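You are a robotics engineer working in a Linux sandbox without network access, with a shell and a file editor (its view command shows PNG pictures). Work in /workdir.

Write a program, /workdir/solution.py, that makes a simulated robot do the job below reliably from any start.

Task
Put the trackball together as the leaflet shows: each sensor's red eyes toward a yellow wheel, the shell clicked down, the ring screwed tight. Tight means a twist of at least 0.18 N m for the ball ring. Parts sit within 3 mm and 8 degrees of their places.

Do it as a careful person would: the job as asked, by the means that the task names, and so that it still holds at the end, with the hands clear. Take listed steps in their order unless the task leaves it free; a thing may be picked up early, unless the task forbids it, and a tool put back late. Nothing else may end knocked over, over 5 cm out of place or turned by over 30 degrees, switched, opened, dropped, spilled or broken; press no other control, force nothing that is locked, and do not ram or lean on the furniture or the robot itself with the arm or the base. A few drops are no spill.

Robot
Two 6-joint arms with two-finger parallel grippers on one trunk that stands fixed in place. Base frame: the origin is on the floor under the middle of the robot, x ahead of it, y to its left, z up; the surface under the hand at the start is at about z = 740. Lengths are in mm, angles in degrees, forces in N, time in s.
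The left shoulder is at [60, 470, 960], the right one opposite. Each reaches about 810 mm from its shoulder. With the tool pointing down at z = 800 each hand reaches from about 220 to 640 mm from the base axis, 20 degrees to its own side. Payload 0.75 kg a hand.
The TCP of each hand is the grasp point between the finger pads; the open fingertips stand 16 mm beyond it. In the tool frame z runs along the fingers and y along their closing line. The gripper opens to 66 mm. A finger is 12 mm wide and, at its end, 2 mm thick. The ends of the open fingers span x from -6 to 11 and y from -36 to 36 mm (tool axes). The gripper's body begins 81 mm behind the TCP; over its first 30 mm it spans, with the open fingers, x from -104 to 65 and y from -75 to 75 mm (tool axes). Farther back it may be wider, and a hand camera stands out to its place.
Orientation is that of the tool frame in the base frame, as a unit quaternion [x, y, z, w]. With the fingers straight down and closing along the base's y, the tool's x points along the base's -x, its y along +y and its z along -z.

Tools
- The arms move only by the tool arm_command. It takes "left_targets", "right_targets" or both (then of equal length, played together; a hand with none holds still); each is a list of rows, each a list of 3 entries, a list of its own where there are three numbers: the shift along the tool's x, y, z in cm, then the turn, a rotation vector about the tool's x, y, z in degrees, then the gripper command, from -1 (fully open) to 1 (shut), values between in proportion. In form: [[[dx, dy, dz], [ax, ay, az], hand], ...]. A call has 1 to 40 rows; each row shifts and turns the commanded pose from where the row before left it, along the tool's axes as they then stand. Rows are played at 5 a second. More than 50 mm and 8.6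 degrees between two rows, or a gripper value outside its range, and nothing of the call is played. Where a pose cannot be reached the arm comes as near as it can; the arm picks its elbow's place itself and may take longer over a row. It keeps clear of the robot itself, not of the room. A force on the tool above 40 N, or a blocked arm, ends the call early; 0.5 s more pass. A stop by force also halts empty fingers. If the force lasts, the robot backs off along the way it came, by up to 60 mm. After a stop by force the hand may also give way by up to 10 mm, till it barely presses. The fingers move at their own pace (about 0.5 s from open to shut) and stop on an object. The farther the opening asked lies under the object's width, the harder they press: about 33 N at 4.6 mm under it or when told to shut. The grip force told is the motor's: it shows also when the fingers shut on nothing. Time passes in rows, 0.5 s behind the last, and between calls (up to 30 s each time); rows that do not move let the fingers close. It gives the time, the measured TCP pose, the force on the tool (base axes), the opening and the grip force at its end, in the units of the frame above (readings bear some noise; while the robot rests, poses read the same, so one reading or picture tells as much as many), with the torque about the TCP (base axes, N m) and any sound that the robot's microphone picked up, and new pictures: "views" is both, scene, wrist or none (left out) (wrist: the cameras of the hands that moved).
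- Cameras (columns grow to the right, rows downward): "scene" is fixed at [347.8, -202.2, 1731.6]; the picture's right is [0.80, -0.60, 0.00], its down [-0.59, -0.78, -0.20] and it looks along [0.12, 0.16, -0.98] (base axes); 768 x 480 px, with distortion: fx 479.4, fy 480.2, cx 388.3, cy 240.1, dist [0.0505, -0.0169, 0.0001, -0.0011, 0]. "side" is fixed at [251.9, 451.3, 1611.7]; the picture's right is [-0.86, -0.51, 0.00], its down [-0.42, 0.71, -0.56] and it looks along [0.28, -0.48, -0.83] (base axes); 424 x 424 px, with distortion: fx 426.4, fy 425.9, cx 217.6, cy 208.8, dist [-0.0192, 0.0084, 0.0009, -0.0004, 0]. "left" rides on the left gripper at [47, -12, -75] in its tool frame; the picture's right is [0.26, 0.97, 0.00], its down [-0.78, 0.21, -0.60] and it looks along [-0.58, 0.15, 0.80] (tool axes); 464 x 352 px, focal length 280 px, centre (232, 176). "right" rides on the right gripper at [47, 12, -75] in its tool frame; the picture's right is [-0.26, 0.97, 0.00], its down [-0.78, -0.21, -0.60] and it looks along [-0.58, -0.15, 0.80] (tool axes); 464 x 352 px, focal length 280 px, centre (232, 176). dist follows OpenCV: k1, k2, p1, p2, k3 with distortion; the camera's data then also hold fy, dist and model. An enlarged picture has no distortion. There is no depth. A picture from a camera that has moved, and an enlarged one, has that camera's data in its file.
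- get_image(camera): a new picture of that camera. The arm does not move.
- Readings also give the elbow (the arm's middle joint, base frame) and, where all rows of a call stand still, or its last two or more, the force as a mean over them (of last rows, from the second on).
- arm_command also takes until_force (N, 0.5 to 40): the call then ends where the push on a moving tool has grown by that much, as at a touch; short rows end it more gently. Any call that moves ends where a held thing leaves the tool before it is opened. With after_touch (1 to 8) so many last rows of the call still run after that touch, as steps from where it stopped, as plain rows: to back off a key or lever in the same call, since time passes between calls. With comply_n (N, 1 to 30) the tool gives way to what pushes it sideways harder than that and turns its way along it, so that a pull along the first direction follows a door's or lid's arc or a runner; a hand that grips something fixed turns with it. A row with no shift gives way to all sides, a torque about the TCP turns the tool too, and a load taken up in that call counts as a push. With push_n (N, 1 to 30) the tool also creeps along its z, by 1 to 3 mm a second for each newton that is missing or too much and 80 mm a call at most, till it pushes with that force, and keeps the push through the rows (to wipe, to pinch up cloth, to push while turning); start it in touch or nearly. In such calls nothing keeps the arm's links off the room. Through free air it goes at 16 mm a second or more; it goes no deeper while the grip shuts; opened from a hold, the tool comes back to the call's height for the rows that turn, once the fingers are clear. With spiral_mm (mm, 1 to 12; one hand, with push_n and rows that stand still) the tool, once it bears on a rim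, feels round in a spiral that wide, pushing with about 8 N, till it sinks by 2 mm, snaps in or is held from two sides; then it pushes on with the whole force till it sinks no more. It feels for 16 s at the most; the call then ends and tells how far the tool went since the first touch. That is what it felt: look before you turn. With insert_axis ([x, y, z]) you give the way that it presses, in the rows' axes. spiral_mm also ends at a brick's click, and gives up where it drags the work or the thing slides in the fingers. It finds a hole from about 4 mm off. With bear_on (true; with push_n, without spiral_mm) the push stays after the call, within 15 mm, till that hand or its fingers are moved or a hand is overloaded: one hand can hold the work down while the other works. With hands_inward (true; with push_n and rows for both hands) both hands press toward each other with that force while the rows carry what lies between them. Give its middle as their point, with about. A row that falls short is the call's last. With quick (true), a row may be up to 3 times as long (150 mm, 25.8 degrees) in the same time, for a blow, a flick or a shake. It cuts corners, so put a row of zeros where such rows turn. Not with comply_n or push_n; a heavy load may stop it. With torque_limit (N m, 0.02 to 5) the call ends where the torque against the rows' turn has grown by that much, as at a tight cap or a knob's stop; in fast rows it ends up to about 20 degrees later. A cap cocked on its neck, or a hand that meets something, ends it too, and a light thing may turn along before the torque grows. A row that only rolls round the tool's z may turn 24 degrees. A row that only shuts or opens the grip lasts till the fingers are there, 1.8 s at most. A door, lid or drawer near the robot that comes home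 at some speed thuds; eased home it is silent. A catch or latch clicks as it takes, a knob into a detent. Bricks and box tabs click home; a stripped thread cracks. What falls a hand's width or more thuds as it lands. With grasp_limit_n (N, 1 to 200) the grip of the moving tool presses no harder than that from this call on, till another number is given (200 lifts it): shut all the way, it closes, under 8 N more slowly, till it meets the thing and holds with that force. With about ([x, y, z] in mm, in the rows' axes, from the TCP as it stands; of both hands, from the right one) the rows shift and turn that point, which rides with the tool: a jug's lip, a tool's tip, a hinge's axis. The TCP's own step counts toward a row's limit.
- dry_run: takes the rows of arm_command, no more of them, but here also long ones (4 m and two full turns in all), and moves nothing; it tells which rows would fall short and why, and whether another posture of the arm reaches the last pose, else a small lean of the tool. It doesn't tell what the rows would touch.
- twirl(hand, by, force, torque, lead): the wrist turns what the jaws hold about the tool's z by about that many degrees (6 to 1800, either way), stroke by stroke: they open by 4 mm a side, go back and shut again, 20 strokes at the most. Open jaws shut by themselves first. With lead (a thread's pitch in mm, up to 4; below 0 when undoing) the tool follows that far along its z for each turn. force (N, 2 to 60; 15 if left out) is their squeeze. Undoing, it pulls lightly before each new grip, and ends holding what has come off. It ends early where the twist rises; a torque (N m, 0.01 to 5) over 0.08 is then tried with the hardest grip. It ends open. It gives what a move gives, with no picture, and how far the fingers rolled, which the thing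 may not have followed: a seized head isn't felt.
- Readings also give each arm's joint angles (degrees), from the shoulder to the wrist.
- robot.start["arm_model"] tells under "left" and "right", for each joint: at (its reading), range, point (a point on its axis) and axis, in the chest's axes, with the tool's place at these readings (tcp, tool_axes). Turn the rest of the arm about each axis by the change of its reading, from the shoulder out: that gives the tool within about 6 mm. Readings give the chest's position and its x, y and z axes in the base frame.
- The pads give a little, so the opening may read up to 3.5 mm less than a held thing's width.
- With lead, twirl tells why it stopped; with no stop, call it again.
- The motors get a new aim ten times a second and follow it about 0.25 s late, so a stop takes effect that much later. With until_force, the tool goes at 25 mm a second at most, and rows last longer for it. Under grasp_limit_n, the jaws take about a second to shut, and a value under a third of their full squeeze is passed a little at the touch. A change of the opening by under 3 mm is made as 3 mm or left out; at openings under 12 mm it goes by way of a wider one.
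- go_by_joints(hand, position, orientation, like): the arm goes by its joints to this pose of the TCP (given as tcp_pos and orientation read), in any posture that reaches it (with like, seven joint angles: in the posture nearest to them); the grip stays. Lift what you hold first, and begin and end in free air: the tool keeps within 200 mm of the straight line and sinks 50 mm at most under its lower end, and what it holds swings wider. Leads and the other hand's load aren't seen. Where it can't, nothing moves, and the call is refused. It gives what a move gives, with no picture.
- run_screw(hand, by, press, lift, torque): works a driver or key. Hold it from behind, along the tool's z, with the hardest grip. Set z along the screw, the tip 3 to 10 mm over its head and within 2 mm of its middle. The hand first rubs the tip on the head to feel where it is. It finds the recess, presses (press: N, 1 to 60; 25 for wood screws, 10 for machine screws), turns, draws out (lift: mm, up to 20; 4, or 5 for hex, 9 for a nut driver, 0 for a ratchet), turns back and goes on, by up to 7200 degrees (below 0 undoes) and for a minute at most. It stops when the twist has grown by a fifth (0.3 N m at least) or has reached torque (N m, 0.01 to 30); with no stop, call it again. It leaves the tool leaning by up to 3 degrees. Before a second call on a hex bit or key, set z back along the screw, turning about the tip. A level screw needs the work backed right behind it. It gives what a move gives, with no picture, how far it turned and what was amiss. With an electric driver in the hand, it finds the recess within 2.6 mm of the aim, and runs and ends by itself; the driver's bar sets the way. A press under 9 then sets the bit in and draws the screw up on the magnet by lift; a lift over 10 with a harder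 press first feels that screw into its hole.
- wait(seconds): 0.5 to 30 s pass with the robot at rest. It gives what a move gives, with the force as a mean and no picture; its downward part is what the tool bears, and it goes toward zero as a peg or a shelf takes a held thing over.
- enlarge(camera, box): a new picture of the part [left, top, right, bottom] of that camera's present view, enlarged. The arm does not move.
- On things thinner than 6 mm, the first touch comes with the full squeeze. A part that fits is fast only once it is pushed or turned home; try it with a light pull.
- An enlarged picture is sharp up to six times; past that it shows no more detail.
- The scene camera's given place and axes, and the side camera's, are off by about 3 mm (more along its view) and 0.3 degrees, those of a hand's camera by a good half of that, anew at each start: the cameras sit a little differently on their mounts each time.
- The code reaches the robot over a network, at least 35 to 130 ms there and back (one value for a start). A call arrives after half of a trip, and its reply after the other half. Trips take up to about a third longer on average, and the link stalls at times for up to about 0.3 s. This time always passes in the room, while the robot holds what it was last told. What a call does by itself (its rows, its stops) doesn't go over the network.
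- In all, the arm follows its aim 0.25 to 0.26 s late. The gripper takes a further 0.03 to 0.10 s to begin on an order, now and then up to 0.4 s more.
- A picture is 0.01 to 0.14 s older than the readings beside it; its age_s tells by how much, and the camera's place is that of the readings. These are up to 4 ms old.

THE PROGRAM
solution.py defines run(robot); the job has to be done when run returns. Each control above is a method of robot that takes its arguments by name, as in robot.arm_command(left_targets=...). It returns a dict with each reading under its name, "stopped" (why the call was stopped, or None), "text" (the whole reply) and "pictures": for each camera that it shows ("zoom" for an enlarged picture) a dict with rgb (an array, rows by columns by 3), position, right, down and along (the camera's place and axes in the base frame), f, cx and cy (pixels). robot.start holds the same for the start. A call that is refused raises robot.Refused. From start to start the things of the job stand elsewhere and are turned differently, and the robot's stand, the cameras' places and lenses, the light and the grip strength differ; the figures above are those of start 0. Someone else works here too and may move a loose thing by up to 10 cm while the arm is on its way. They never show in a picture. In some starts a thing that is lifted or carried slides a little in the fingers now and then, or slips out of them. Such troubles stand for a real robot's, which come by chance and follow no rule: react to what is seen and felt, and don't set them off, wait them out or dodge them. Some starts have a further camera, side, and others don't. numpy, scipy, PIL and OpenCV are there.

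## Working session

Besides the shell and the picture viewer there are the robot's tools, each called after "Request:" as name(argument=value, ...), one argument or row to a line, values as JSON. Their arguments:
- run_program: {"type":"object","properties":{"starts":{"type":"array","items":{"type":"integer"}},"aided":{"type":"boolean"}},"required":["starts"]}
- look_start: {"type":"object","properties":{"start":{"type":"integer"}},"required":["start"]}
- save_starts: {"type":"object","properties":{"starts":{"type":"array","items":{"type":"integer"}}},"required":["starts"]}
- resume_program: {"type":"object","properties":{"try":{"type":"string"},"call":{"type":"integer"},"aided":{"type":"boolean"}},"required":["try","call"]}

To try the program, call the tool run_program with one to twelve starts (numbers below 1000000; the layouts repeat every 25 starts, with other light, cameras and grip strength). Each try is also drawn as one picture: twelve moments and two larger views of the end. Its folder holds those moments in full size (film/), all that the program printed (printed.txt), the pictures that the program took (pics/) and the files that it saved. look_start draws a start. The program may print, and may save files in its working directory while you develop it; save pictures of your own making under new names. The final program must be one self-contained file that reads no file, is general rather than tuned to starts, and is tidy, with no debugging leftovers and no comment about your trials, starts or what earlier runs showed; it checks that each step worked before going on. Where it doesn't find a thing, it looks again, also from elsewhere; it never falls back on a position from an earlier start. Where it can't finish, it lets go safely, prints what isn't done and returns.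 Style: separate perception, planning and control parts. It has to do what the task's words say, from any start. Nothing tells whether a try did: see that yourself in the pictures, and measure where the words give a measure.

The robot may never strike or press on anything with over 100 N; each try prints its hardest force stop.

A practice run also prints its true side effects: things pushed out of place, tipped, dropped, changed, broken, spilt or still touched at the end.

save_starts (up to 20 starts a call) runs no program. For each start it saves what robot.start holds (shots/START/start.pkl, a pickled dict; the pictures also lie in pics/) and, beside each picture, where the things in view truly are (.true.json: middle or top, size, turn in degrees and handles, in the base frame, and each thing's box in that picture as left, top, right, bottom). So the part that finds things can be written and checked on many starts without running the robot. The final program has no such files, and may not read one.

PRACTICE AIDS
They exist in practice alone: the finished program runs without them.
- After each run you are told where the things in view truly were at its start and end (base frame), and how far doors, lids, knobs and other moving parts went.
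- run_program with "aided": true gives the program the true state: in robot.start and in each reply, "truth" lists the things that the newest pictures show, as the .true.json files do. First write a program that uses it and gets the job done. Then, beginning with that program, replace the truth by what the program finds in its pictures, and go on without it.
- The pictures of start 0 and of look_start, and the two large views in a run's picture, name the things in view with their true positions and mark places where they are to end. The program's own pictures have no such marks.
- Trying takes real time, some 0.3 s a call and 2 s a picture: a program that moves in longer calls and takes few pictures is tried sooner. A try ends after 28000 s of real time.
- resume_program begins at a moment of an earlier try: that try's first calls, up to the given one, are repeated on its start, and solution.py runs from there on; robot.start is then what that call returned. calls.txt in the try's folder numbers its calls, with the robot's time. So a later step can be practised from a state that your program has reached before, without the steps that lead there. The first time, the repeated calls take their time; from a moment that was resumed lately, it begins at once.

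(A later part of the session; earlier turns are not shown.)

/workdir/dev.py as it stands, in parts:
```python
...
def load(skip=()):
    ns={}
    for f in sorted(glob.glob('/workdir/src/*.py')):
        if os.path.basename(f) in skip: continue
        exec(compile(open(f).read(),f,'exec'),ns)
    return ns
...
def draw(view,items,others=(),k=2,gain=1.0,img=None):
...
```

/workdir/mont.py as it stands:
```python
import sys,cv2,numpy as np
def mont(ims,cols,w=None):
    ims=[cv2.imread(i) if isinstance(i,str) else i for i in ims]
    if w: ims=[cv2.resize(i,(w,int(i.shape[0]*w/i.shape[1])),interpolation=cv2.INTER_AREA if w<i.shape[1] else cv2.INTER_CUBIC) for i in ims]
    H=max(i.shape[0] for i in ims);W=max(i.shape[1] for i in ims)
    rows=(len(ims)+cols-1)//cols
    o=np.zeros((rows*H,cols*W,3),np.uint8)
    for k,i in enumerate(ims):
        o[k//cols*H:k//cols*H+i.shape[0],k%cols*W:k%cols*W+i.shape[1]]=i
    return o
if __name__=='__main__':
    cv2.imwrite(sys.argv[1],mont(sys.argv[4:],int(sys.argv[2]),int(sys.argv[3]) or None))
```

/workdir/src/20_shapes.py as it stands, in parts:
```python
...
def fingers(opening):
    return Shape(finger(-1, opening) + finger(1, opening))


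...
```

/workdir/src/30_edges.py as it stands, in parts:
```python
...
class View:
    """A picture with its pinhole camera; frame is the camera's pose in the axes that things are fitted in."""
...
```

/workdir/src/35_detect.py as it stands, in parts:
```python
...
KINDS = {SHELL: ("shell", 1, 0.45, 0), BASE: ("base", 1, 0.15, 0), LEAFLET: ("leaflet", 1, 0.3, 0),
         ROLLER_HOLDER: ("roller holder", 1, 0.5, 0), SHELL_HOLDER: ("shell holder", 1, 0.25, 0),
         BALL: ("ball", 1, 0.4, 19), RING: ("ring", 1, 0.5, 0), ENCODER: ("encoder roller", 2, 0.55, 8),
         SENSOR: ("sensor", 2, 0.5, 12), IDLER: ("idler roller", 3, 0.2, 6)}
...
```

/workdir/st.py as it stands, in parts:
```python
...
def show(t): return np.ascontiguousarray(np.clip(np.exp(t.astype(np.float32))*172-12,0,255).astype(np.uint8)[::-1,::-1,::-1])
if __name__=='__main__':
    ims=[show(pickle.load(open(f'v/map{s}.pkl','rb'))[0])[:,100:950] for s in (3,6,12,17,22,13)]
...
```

```bash
cd /workdir; ls runs | tail -5; ls runs/038*/ | head -20; grep -v -e ' sink ' -e ' roll ' -e ' haul ' runs/038_start2/printed.txt | awk '$1>=300' | cut -c1-170
```

```text
034_start20
035_start20
036_start20
037_start20
038_start2
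calls.txt
film
film.png
pics
printed.txt
see_001.pkl
see_002.pkl
see_003.pkl
see_004.pkl
see_005.pkl
see_006.pkl
see_007.pkl
see_008.pkl
see_009.pkl
see_010.pkl
see_011.pkl
see_012.pkl
see_013.pkl
see_014.pkl
see_015.pkl
Setback: the base is not where it was.
 304    settled 4 (-0.28 -0.23 -0.15 | 0.0 -0.2 -0.2)
 312    down (0.94 0.34 -1.51 | -0.0 -0.3 0.2)
 318   see#44 base r14 s0.79 l0.48 n348 (-0.37 -0.04 -0.31 | 0.0 0.1 -0.1)
 318    base [291.9 22.4 740.0 | -0.1 0.1 yaw -81.5] [ 1.24 -0.37  0.42 -3.28 -0.37  0.6 ]
 318   see#45 sensor r8 s0.92 l0.92 s0.60 l0.00 n252 (0.10 0.15 -0.39 | -0.3 2.6 -0.2)
 318    seat miss (0.10 0.15 -0.39 | -0.3 2.6 -0.2)
 326   see#46 roller holder r16 s0.63 l0.98 n280 (0.30 -1.43 0.02 | -0.9 0.7 -0.0)
 326   see#47 sensor r18 s0.93 l0.90 s0.67 l0.00 n313 (3.53 -0.82 -0.75 | 0.5 4.7 -2.5)
 326 pick sensor left [448.2 170.5 761.2 | -4.7 0.4 yaw -92.5] cost 2 w 24.0 36 prog 1 tilt 5
 328   see#48 sensor r6 s0.88 l0.96 s0.61 l0.00 n293 (-0.23 -0.08 0.05 | -0.1 -0.7 -0.1)
 330    settled 1 (-0.66 -0.20 -1.05 | -0.4 -0.0 0.1)
 336    at (-0.29 0.14 -0.04 | -0.4 -0.1 0.2)
 337    width 22.8
 340   see#49 sensor r5 s0.93 l0.91 s0.65 l0.00 n265 (0.95 0.42 -0.25 | 1.1 -2.2 0.6)
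 340 seat sensor left
 351   see#50 base r14 s0.73 l0.87 n313 (0.57 1.58 0.63 | -0.1 -2.5 -0.1)
 351    base [292.1 29.7 739.8 | 0.7 -0.1 yaw -81.9] [ 1.27 -0.25  0.41 -3.93  0.85  0.71]
 353   see#51 base r14 s0.73 l0.85 n312 (-0.13 -0.17 -0.15 | -0.0 1.8 0.1)
 353    base [292.6 27.5 740.0 | -0.6 -0.0 yaw -81.7] [ 1.25 -0.3   0.41 -3.79  0.37  0.7 ]
 353   see#52 sensor r5 s0.87 l0.94 s0.60 l0.00 n245 (-0.17 -0.09 0.27 | -0.2 0.1 -0.1)
 355    settled 1 (0.17 -0.02 -0.71 | 0.2 0.1 0.1)
 364    down (0.91 -0.42 -1.31 | 0.0 0.0 -0.1)
 369   see#53 base r14 s0.75 l0.71 n324 (-0.50 0.36 0.40 | -0.1 0.0 0.1)
 369    base [293.1 27.1 740.3 | -0.4 -0.0 yaw -81.6] [ 1.25 -0.29  0.41 -3.74  0.13  0.69]
 369   see#54 sensor r8 s0.87 l0.92 s0.58 l0.00 n280 (0.63 0.29 -0.80 | 0.2 3.4 -0.0)
 369    seat miss (0.63 0.29 -0.80 | 0.2 3.4 -0.0)
 376   see#55 base r14 s0.74 l0.95 n337 (0.33 0.09 -1.03 | 0.1 0.1 0.0)
 376    base [293.5 25.4 739.8 | -0.3 0.1 yaw -81.4] [ 1.25 -0.34  0.36 -3.63 -0.02  0.75]
 376   see#56 encoder roller r8 s0.80 l0.52 n362 (0.82 -0.57 2.48 | 1.8 0.6 0.4)
 376    seat miss (0.82 -0.57 2.48 | 0.0 0.6 0.4)
 376   see#57 encoder roller r8 s0.80 l0.78 n356 (0.46 -0.44 0.91 | -2.8 -0.6 0.1)
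 376    seat miss (0.46 -0.44 0.91 | 0.0 -0.6 0.1)
 376   see#58 idler roller r8 s0.83 l0.86 n224 (1.32 0.32 2.62 | -3.8 -2.1 -0.3)
 376    seat miss (1.32 0.32 2.62 | 0.0 -2.1 -0.3)
 376   see#59 sensor r8 s0.75 l0.73 s0.48 l0.66 n339 (1.41 1.66 11.06 | 21.5 16.9 -4.0)
 376    seat miss (1.41 1.66 11.06 | 21.5 16.9 -4.0)
 376   see#60 sensor r8 s0.93 l0.97 s0.98 l1.00 n63 (-0.88 -1.00 7.61 | 11.5 3.5 179.1)
 376    seat miss (-0.88 -1.00 7.61 | 11.5 3.5 179.1)
 379   see#61 base r14 s0.70 l0.61 n304 (-0.03 -0.11 -0.22 | -0.3 0.1 0.1)
 379    base [293.9 24.7 739.9 | -0.2 -0.2 yaw -81.3] [ 1.25 -0.35  0.34 -3.67 -0.15  0.8 ]
 379   see#62 idler roller r8 s0.79 l0.74 n199 (1.11 -0.58 1.79 | 1.5 -2.4 -0.6)
 379    seat miss (1.11 -0.58 1.79 | 0.0 -2.4 -0.7)
 385   see#63 base r14 s0.77 l0.99 n334 (-0.32 0.12 0.43 | 0.3 0.3 -0.1)
 385    base [294.0 24.3 740.3 | -0.4 0.1 yaw -81.3] [ 1.25 -0.35  0.37 -3.57 -0.31  0.83]
 385   see#64 sensor r8 s0.76 l0.74 s0.75 l0.74 n243 (0.96 -11.14 17.70 | -7.2 1.4 -0.1)
 385    seat miss (0.96 -11.14 17.70 | -7.2 1.4 -0.1)
 394   see#65 sensor r18 s0.78 l0.67 s0.62 l0.12 n343 (-4.68 8.08 -2.23 | 4.2 1.6 -0.8)
 394 pick sensor left [317.4 77.7 775.3 | -3.3 -2.9 yaw -82.4] cost 2 w 24.0 36 prog 1 tilt 4
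 396   see#66 sensor r6 s0.72 l0.68 s0.63 l0.01 n306 (-0.44 0.03 -1.00 | 0.3 -1.6 0.0)
 398    settled 1 (-0.41 0.20 0.18 | 0.0 -0.1 -0.0)
 401    width 35.7
Setback: the grip on the sensor failed.
 411 survey scene shell(483 -134 748;-27) base(291 22 741;-82) leaflet(689 -88 740;-89) roller (491 220 739;-93) shell h(516 -198 739;-90) ball(553 -269 769;-103) ring(48
 411 survey side shell(491 -138 747;-26) base(297 20 740;-82) leaflet(698 -94 740;-89) roller (496 216 739;-93) shell h(524 -201 737;-89) ball(562 -274 769;-134) ring(490
 423   see#67 base r28 s0.71 l0.98 n306 (-1.29 2.06 0.98 | -2.1 0.2 0.3)
 423    base [296.2 21.4 740.2 | 0.0 -0.2 yaw -82.0] [ 2.07 -0.5   0.73 -5.51 -1.49  2.14]
 423   see#68 sensor r8 s0.89 l0.00 s0.75 l0.00 n286 (-3.39 -6.07 12.17 | -6.7 3.7 0.4)
 423    seat miss (-3.39 -6.07 12.17 | -6.7 3.7 0.4)
 433   see#69 sensor r18 s0.66 l0.62 s0.55 l0.39 n295 (3.39 7.89 -4.28 | 3.9 3.5 2.2)
 433 pick sensor left [325.4 72.1 766.9 | -7.4 -2.7 yaw -79.9] cost 3 w 24.0 36 prog 1 tilt 8
 436   see#70 sensor r6 s0.53 l0.51 s0.41 l0.42 n246 (1.58 -0.83 -1.00 | -0.2 -1.3 0.8)
 438    settled 1 (0.59 -0.38 -1.55 | 0.2 -0.1 -0.3)
 444    at (-0.28 -0.72 -0.48 | 0.0 -0.0 -0.3)
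 445    width 22.8
 448   see#71 sensor r5 s0.81 l0.79 s0.65 l0.63 n332 (-2.31 -0.51 -5.36 | -2.8 -1.8 -3.6)
 448 seat sensor left
 450   see#72 base r14 s0.50 l0.78 n227 (-0.88 -0.94 -2.70 | 1.1 -0.1 -0.7)
 450    base [293.2 22.5 739.6 | 0.1 0.3 yaw -82.6] [ 1.95 -0.69  0.66 -4.92 -0.96  1.84]
 452   see#73 base r14 s0.72 l0.78 n313 (-0.25 -0.37 1.77 | 1.5 -0.4 0.5)
 452    base [290.4 24.1 740.5 | 0.3 1.0 yaw -81.9] [ 1.82 -0.57  0.67 -4.22 -0.52  1.48]
 452   see#74 sensor r5 s0.78 l0.65 s0.66 l0.56 n315 (-0.08 -0.02 -0.29 | -0.0 -0.5 0.0)
 454    settled 1 (-0.09 -0.25 0.96 | -0.4 -0.1 -0.1)
 457    down (2.57 0.85 9.85 | 0.4 -0.7 0.3)
 458   see#75 base r14 s0.77 l0.87 n337 (0.21 0.12 0.04 | -0.0 -0.1 0.0)
 458    base [289.5 24.7 740.2 | 0.2 0.7 yaw -81.8] [ 1.74 -0.55  0.72 -3.93 -0.36  1.28]
 458   see#76 sensor r5 s0.77 l0.68 s0.66 l0.59 n313 (0.16 0.03 0.54 | 0.1 0.8 -0.1)
 462    settled 2 (-0.32 0.41 0.06 | 0.0 0.1 -0.2)
 469    down (0.80 -0.04 0.07 | 0.1 -0.2 0.2)
 475   see#77 base r14 s0.76 l0.69 n339 (-0.02 0.15 -0.01 | 0.1 0.1 0.0)
 475    base [288.8 24.8 740.1 | 0.0 0.6 yaw -81.7] [ 1.73 -0.55  0.75 -3.71 -0.29  1.25]
 475   see#78 sensor r8 s0.66 l0.63 s0.58 l0.50 n253 (0.28 0.07 -1.26 | 0.2 -1.3 0.1)
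 475    seat miss (0.28 0.07 -1.26 | 0.2 -1.3 0.1)
 485   see#79 base r14 s0.73 l0.79 n315 (0.09 0.80 -0.05 | -0.4 0.2 0.2)
 485    base [289.2 24.0 740.0 | -0.1 0.1 yaw -81.4] [ 1.72 -0.55  0.73 -3.55 -0.39  1.22]
 485   see#80 sensor r8 s0.91 l0.96 s0.63 l0.00 n238 (0.34 0.02 -0.08 | -0.3 4.0 -0.1)
 485    seat miss (0.34 0.02 -0.08 | -0.3 4.0 -0.1)
 491   see#81 base r14 s0.74 l0.97 n338 (0.72 0.27 0.06 | -0.3 0.1 -0.0)
 491    base [290.1 23.1 740.1 | -0.1 -0.1 yaw -81.5] [ 1.71 -0.55  0.73 -3.61 -0.48  1.2 ]
 491   see#82 encoder roller r8 s0.80 l0.55 n363 (0.34 -0.76 1.90 | 19.6 0.6 0.3)
 491    seat miss (0.34 -0.76 1.90 | 0.0 0.6 0.4)
 491   see#83 encoder roller r8 s0.80 l0.76 n353 (0.29 0.06 0.40 | -5.4 -0.6 -0.1)
 491    seat miss (0.29 0.06 0.40 | 0.0 -0.7 -0.1)
 491   see#84 idler roller r8 s0.83 l0.85 n214 (0.91 -0.05 1.38 | 3.2 -1.5 -0.0)
 491    seat miss (0.91 -0.05 1.38 | -0.0 -1.5 -0.1)
 491   see#85 sensor r8 s0.74 l0.81 s0.54 l0.88 n280 (-4.93 3.43 -5.38 | -0.6 15.7 0.4)
 491    seat miss (-4.93 3.43 -5.38 | -0.6 15.7 0.4)
 491   see#86 sensor r8 s0.96 l0.96 s0.93 l1.00 n64 (0.33 0.05 2.89 | 5.7 -0.4 179.9)
 491    seat miss (0.33 0.05 2.89 | 5.7 -0.4 179.9)
 498   see#87 base r14 s0.74 l0.96 n326 (-0.13 0.15 0.13 | 0.3 0.3 -0.1)
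 498    base [290.0 22.7 740.2 | -0.2 0.1 yaw -81.5] [ 1.71 -0.55  0.76 -3.49 -0.59  1.19]
 498   see#88 sensor r8 s0.88 l0.89 s0.69 l0.78 n336 (0.32 -0.10 -0.88 | -1.1 -0.5 0.1)
 498    seat miss (0.32 -0.10 -0.88 | -1.1 -0.5 0.1)
 504   see#89 base r14 s0.73 l0.79 n316 (-0.27 -0.42 0.00 | -0.1 -0.4 0.1)
 504    base [289.4 23.4 740.0 | 0.1 0.0 yaw -81.5] [ 1.71 -0.53  0.76 -3.49 -0.51  1.19]
 504   see#90 sensor r8 s0.90 l0.95 s0.59 l0.00 n249 (0.37 0.04 -0.11 | 0.2 3.7 -0.0)
 504    seat miss (0.37 0.04 -0.11 | 0.2 3.7 -0.0)
 517   see#91 base r28 s0.75 l0.96 n322 (4.95 -0.15 -0.91 | -2.3 2.5 -5.9)
 517    base [290.6 16.0 740.5 | -0.2 -0.1 yaw -81.8] [ 1.65  0.18 -0.58 -3.16  0.89 -3.15]
 520   see#92 base r14 s0.72 l0.96 n314 (-0.96 -0.42 -0.29 | 0.2 -0.2 0.4)
 520    base [289.9 16.7 740.1 | -0.0 0.1 yaw -81.5] [ 1.63  0.21 -0.6  -3.09  0.95 -3.18]
 529   see#93 shell r18 s0.84 l0.90 n356 (1.32 -3.46 1.90 | -0.8 0.0 0.6)
 529 pick shell right [482.5 -137.5 750.2 | -0.0 -0.8 yaw -26.0] cost 0 w 45.4 58 prog 1 tilt 1
 531   see#94 shell r6 s0.80 l0.90 n340 (-0.45 -0.07 -0.03 | -0.2 0.2 0.0)
 536    settled 3 (0.01 -0.30 0.28 | 0.1 -0.1 -0.2)
 540    at (-0.31 0.32 0.29 | -0.0 -0.2 -0.2)
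 542    width 44.1
 545   see#95 shell r5 s0.76 l0.89 n304 (-0.19 -0.26 0.86 | 0.3 0.2 0.0)
 545 seat shell right
 555   see#96 shell r5 s0.74 l0.99 n315 (0.07 0.01 -0.09 | -0.3 0.0 -0.2)
 565    settled 6 (0.09 0.36 -0.80 | -0.1 0.0 -0.1)
 571    down (-1.83 0.18 1.44 | 0.3 0.2 0.1)
 573       press 6 (-0.16 -0.01 0.10 | -0.1 0.1 -0.1) [-0.6 -0.4 11.5]
 574       press 8 (-0.28 -0.05 0.06 | -0.2 -0.1 -0.1) [-1.6 -2.3 14.9]
 575       press 10 (-0.44 -0.04 0.15 | -0.2 -0.3 -0.1) [-0.5 -0.6 16.7]
 576       press 12 (-0.40 -0.03 0.25 | -0.3 -0.2 -0.2) [ 1.7  2.1 19.9]
 577    SOUND ['heard: snap']
 577       press 14 (-0.38 -0.14 1.15 | -0.3 -0.2 -0.2) [ 1.   3.6 23.6]
 583   see#97 shell r14 s0.83 l1.00 n352 (0.10 -0.01 0.36 | 0.2 -1.2 0.2)
 583    base [289.9 17.9 740.3 | 0.8 0.2 yaw -81.4] [ 1.54  0.18 -0.52 -2.75  0.6  -3.29]
 591   see#98 shell holder r16 s0.99 l0.99 n195 (0.82 0.51 -1.03 | -0.4 -0.7 0.5)
 591   see#99 ball r18 s0.87 l0.87 n94 (0.34 0.83 4.90 | 0.0 -0.0 0.0)
 591 pick ball right [554.1 -270.0 773.9 | 0.0 0.0 yaw -103.3] cost 0 w 38.1 54 prog 1 tilt 0
 593   see#100 ball r6 s0.89 l0.85 n102 (-0.42 -0.04 0.94 | 0.0 0.0 -0.0)
 602    settled 5 (-0.13 0.78 -0.36 | -0.2 0.0 0.1)
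 608    at (0.02 0.68 -0.35 | -0.2 0.1 -0.0)
 609    width 36.3
 612   see#101 ball r5 s0.83 l0.85 n88 (-0.52 0.00 0.18 | 0.0 -0.0 0.0)
 612 seat ball right
 621   see#102 shell r14 s0.89 l1.00 n380 (-0.70 -0.30 2.43 | 0.4 0.3 -0.3)
 621    base [287.8 19.1 740.3 | 0.2 0.1 yaw -81.8] [ 1.41  0.05 -0.13 -1.96  0.11 -3.45]
 623   see#103 shell r14 s0.87 l1.00 n381 (-0.48 -0.01 -0.08 | -0.3 0.1 0.2)
 623    base [287.9 19.9 740.1 | 0.1 -0.1 yaw -81.6] [ 1.41  0.05 -0.12 -1.97  0.02 -3.46]
 623   see#104 ball r5 s0.90 l0.88 n95 (-0.08 0.02 0.13 | 0.0 -0.0 -0.0)
 626    settled 2 (0.12 -0.27 0.09 | 0.1 0.2 0.0)
 630    down (-0.31 -0.16 14.82 | 0.1 0.2 0.0)
 636   see#105 shell r14 s0.85 l0.90 n361 (0.22 0.02 -0.25 | -0.2 -0.1 -0.0)
 636    base [288.3 20.0 740.0 | 0.1 -0.2 yaw -81.6] [ 1.42  0.03 -0.11 -2.02 -0.08 -3.46]
 636   see#106 ball r8 s1.00 l0.89 n39 (0.12 0.08 -0.11 | 0.0 0.0 -0.0)
 636    seat miss (0.12 0.08 -0.11 | 0.0 0.0 -0.0)
 650   see#107 roller holder r16 s0.00 l0.00 n0 (0.00 0.00 0.00 | 0.0 0.0 0.0)
 650   see#108 shell holder r16 s0.74 l1.00 n346 (-3.66 2.57 -2.54 | -0.6 0.8 -0.4)
 650   see#109 ring r18 s0.81 l0.97 n198 (-1.02 0.77 0.37 | -0.4 0.9 118.1)
 650 pick ring right [483.6 -301.9 750.4 | -0.1 -0.8 yaw -145.8] cost 0 w 53.2 66 prog 1 tilt 1
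 653   see#110 ring r6 s0.84 l0.96 n192 (-0.32 0.06 0.34 | 0.3 -0.1 1.3)
 656    settled 2 (0.08 0.54 1.18 | -0.3 0.3 -0.2)
 661    at (-0.65 -0.32 0.23 | -0.1 0.2 -0.3)
 663    width 51.9
 666   see#111 ring r5 s0.90 l0.96 n203 (-1.15 0.02 1.18 | 0.1 0.1 0.1)
 666 seat ring right
 674   see#112 shell r14 s0.83 l0.99 n341 (-0.63 1.85 2.50 | 0.2 -0.1 -0.1)
 674    base [289.9 21.4 740.3 | 0.1 -0.0 yaw -81.7] [ 1.3  -0.41  0.63 -2.17 -0.79 -3.76]
 676   see#113 shell r14 s0.90 l1.00 n377 (-0.42 0.13 -0.12 | 0.0 0.1 0.0)
 676    base [290.0 21.9 740.1 | 0.0 -0.0 yaw -81.7] [ 1.3  -0.4   0.63 -2.17 -0.8  -3.76]
 676   see#114 ring r5 s0.90 l0.81 n217 (-0.12 -0.04 0.10 | 0.0 0.2 -0.6)
 687    settled 6 (0.08 -0.35 1.07 | 0.0 0.2 -0.1)
 690    down (-0.43 0.49 2.72 | 0.3 -0.1 160.0)
 696   see#115 shell r14 s0.78 l0.85 n298 (0.59 -0.11 0.18 | -0.1 -0.1 -0.2)
 696    base [290.0 21.5 740.2 | 0.1 -0.1 yaw -81.9] [ 1.3  -0.4   0.64 -2.17 -0.86 -3.76]
 696   see#116 ring r8 s0.82 l0.88 n199 (0.30 0.04 0.27 | -0.5 0.0 -0.2)
 696    seat miss (0.30 0.04 0.27 | -0.5 0.0 0.0)
 705   see#117 shell r14 s0.98 l0.98 n312 (1.50 1.06 -0.03 | -0.1 0.2 0.2)
 705    base [291.9 19.8 740.0 | -0.0 -0.1 yaw -81.6] [ 1.31 -0.39  0.64 -2.33 -0.87 -3.76]
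 705   see#118 ring r8 s0.83 l0.87 n197 (-0.18 -0.51 0.90 | -0.7 0.3 1.6)
 705    seat miss (-0.18 -0.51 0.90 | -0.7 0.3 0.0)
 719    settled 4 (0.04 0.38 1.51 | -0.0 0.1 0.0)
 725 stroke 0 idle 0.06 height 38.9 width 52.2
 763   see#119 shell r14 s0.94 l0.99 n400 (1.01 -1.42 -0.01 | 0.5 -0.1 0.1)
 763    base [289.4 18.5 740.0 | 0.0 0.1 yaw -81.5] [ 1.31 -0.38  0.66 -2.08 -0.75 -3.76]
 763   see#120 ring r8 s0.83 l0.90 n200 (0.22 0.14 -1.67 | -0.4 0.6 -0.1)
 763    seat miss (0.22 0.14 -1.67 | -0.4 0.6 -0.0)
 772    settled 1 (-0.79 -0.33 -0.87 | 0.3 0.0 0.2)
 776 stroke 1 idle 0.07 height 36.3 width 52.5
 803   see#121 shell r14 s0.99 l0.99 n241 (-1.22 1.33 -0.19 | -0.6 0.2 -0.3)
 803    base [292.0 19.6 740.0 | -0.1 -0.1 yaw -81.8] [ 1.31 -0.4   0.64 -2.41 -0.79 -3.76]
 803   see#122 ring r8 s0.82 l0.87 n207 (-0.02 -0.43 -2.37 | -0.8 -0.1 -1.6)
 803    seat miss (-0.02 -0.43 -2.37 | -0.8 -0.1 -0.0)
The trackball is assembled.
```

```bash
cd /workdir; cat dev.py lab.py build.py; cat tp.py
```

```text
# dev helper: exec the source parts into one namespace
import glob,pickle,sys,json,os
def load(skip=()):
    ns={}
    for f in sorted(glob.glob('/workdir/src/*.py')):
        if os.path.basename(f) in skip: continue
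        exec(compile(open(f).read(),f,'exec'),ns)
    return ns
NS=load(); globals().update(NS)
np.set_printoptions(suppress=True,precision=2,linewidth=200)
from mont import mont
def draw(view,items,others=(),k=2,gain=1.0,img=None):
    im=view.rgb[...,::-1] if img is None else img
    if gain!=1: im=(255*(im/255.)**(1/gain)).astype(np.uint8)
    im=cv2.resize(im,None,fx=k,fy=k,interpolation=cv2.INTER_CUBIC)
    for shape,frame in items:
        o=Outline(view,shape,frame,others,most=3000)
        if len(o.index)==0: continue
        o.search(frame,3); m,_=o.misses(frame)
        for p,mm,st in zip(o.pixels,m,o.step):
            c=(0,255,0) if abs(mm)<1 else (0,0,255)
            cv2.circle(im,tuple(int(x) for x in np.round(((p+.5)*k-.5)*16)),12,c,-1,cv2.LINE_AA,4)
    return im
def refine(make,params,free,groups,rounds=(5,3,3,2),fixed_pose=False,spacing=0.7,slack=(20,20,20,10,10,10),most=1500):
    """groups: list of dict(views, frame, others); fits free params of make(params)->solids"""
    P=dict(params)
    for reach in rounds:
        sh=Shape(make(P),spacing)
        # derivative of sample points by nearest corners
        D=[]
        for n in free:
            Q=dict(P); Q[n]+=1e-3; s2=make(Q); d=[]
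            for a,b in zip(sh.solids,s2):
                if not a.trace: continue
                dc=(b.corners-a.corners)/1e-3
                for e0,e1 in a.ends:
                    i0=np.abs(a.corners-e0).sum(1).argmin(); i1=np.abs(a.corners-e1).sum(1).argmin()
                    c=max(1,int(np.linalg.norm(e1-e0)/spacing)); t=((np.arange(c)+.5)/c)[:,None]
                    d.append(dc[i0]*(1-t)+dc[i1]*t)
            D.append(np.concatenate(d))
        D=np.array(D); x=np.zeros(len(free))
        for g in groups:
            g['o']=[o for o in (Outline(v,sh,g['frame'],g.get('others',()),most) for v in g['views']) if len(o.index)>5]
            for o in g['o']: o.search(g['frame'],reach)
        N=len(free)+6*len(groups)
        for width in np.geomspace(1.3*reach,max(.45*reach,1.2),8):
            H=np.eye(N)*0.05; b=np.zeros(N); tot=[]
            H[:len(free),:len(free)]+=np.eye(len(free))*1.0
            for gi,g in enumerate(groups):
                sl=np.r_[np.arange(len(free)),len(free)+6*gi+np.arange(6)]
                H[sl[-6:],sl[-6:]]+=4/np.square(np.array(g.get('slack',slack),float))
                for o in g['o']:
                    pts=o.points+np.einsum('k,knj->nj',x,D[:,o.index])
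                    m,st=o.misses(g['frame'],pts)
                    w=o.weight*np.minimum(st/.12,1)*np.maximum(1-(m/width)**2,0)**2
                    Jp=o.jacobian(g['frame']); Jx=np.einsum('nj,knj->nk',Jp[:,:3]@g['frame'][:3,:3],D[:,o.index])
                    Jm=np.c_[Jx,Jp]; H[np.ix_(sl,sl)]+=Jm.T@(Jm*w[:,None]); b[sl]-=Jm.T@(w*m); tot.append(np.abs(m)<1)
            s=np.linalg.solve(H,b); x+=s[:len(free)]
            for gi,g in enumerate(groups):
                d=s[len(free)+6*gi:][:6]; g['frame']=pose(g['frame'][:3,3]+d[:3],turn(d[3:])@g['frame'][:3,:3])
        for n,v in zip(free,x): P[n]+=v
        print('reach',reach,'inl',np.concatenate(tot).mean().round(3))
    sd=np.sqrt(np.diag(np.linalg.inv(H)))
    print(', '.join('%s=%.2f(%.2f)'%(n,P[n],e) for n,e in zip(free,sd)))
    return P
from dev import *
import time
SHAPES={'trackball base':BASE,'encoder roller':ENCODER,'sensor board':SENSOR,'idler roller':IDLER,'trackball shell':SHELL,'ball ring':RING,'tracker ball':BALL,'shell holder':SHELL_HOLDER,'roller holder':ROLLER_HOLDER}
DROP={'trackball base':12,'trackball shell':16,'ball ring':5,'shell holder':14,'roller holder':14}
def truth_things(reply):
    out=[]
    for t in reply['truth'] if isinstance(reply['truth'],list) else reply['truth']['things']:
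        if t['name'] in SHAPES or t['name']=='tracker ball':
            c=np.array(t['centre'],float); c[2]-=DROP.get(t['name'],0)
            out.append(Thing(SHAPES.get(t['name']),flat(*c,t['yaw'])))
    return out
N=[0]
def note(tag,view,items=(),others=(),k=1.5):
    N[0]+=1
    cv2.imwrite('dbg_%02d_%s.jpg'%(N[0],tag),draw(view,items,others,k=k,gain=1.3))
    pickle.dump((view.picture,view.frame,[f for s,f in items]),open('dbg_%02d_%s.pkl'%(N[0],tag),'wb'))
def fmt(F): return '[%.1f %.1f %.1f | %.1f %.1f yaw %.1f]'%(*F[:3,3],*np.degrees(np.arcsin(F[2,:2])),heading(F[:3,0]))
def rel(A,B):
    D=inv(A)@B; return '(%.2f %.2f %.2f | %.1f %.1f %.1f)'%(*D[:3,3],*turn_of(D[:3,:3]))
class Proxy:
    def __init__(s,robot,start): s._r=robot; s.start=start; s.n=0; s.Refused=robot.Refused
    def __getattr__(s,k):
        f=getattr(s._r,k)
        def g(**kw): s.n+=1; return f(**kw)
        return g
def save_ckpt(name,robot,arms,extra):
    robot.wait(seconds=0.5)
    pickle.dump((robot.start,robot.n,[{k:v for k,v in a.__dict__.items() if k not in('robot','chain')} for a in arms],extra),open(f'/workdir/ckpt_{name}.pkl','wb')); print('CKPT',name,'call',robot.n)
def load_ckpt(name,robot):
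    start,n,ds,extra=pickle.load(open(f'/workdir/ckpt_{name}.pkl','rb')); robot=Proxy(robot,start); robot.n=n; arms=[]
    for d in ds: a=Arm(robot,d['side']); a.__dict__.update(d); arms.append(a)
    return robot,arms,extra
import glob,sys,re
final='--final' in sys.argv
parts=[]
for f in sorted(glob.glob('/workdir/src/*.py')):
    lines=open(f).read().splitlines()
    if final: lines=[l for l in lines if not l.rstrip().endswith('#dev')]
    t='\n'.join(lines).strip('\n')
    if t: parts.append(t)
s='\n\n\n'.join(parts)+'\n'
open('/workdir/solution.py','w').write(s)
compile(s,'solution.py','exec'); print(len(s.splitlines()),'lines', 'final' if final else 'dev')
from lab import *
BY={v[0]:k for k,v in KINDS.items()}
FOUND=pickle.load(open('found.pkl','rb'))
class Rb: pass
for s in map(int,sys.argv[1:]) if len(sys.argv)>1 else range(25):
    r=Rb(); r.start=pickle.load(open(f'shots/{s}/start.pkl','rb')); arms=[Arm(r,'left'),Arm(r,'right')]
    b=Bench(); b.renew([Thing(BY[n],f) for n,f in FOUND[s]]); t0=time.time()
    lane=plan_lane(b); cl=Floor([t.body for t in b.things]).clearance(apply(b.base.frame,BASE_RIM)+np.r_[[0*X],lane][:,None]).min(1)
    p=cheapest([plan_drag(a,b,lane,lambda h:0) for a in arms])
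    o='%d lane %.0f/%.0f blk%d drag %s'%(s,cl[0],cl[1:].min(),len(in_the_way(b,lane)),p and '%s%.0f h%d p%.1f t%.0f %.1fs'%(p.arm.side[0],p.cost,HANDLES.index(p.handling),p.progress,angle(p.grip[:3,2],-Z),time.time()-t0))
    b.base.frame=shifted(b.base.frame,lane[-1]); worst=0
    for seat in b.seats:
        t1=time.time()
        p=cheapest([plan_fetch(a,t,b,seat,lambda h:0) for a in arms for t in b.loose(seat.shape)]); worst=max(worst,time.time()-t1)
        o+=' | '+KINDS[seat.shape][0][:3]+' '+('NONE' if not p else '%s%.0f%s%s'%(p.arm.side[0],p.cost,'' if p.progress else '*','w%d'%p.handling.width if p.handling not in HANDLINGS.values() else ''))
        if p: b.things.remove(p.thing)
        seat.filled=True
    print(o,'%.1fs'%worst,flush=True)
```

```bash
cd /workdir; cat > vs.py <<'EOF'
from lab import *
BY={v[0]:k for k,v in KINDS.items()}
def load_see(run,n):
    d=glob.glob('/workdir/runs/%s*'%run)[0] if not os.path.isdir(run) else run
    pic,fr,name,guesses,rest,fit,radius,swing=pickle.load(open('%s/see_%03d.pkl'%(d,n),'rb'))[:8]
    others=[(BY[nm] if nm in BY else fingers(op),f) for nm,f,op in rest]
    return View(pic,fr),BY[name],guesses,others,fit,radius,swing
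if __name__=='__main__':
    run=sys.argv[1]; ims=[]
    for n in map(int,sys.argv[2:]):
        v,sh,g,o,fit,r,sw=load_see(run,n)
        im=draw(v,[(sh,fit)],o,k=1.2,gain=1.3)
        cv2.putText(im,'%d'%n,(5,22),0,0.8,(0,255,255),2); ims.append(im)
    cols=min(3,len(ims)); 
    while len(ims)%cols: ims.append(np.zeros_like(ims[0]))
    cv2.imwrite('v/see.jpg',np.vstack([np.hstack(ims[i:i+cols]) for i in range(0,len(ims),cols)]))
EOF
python vs.py 038 55 59 60 64 65 68 70 71 88
```

```text
(no output)
```

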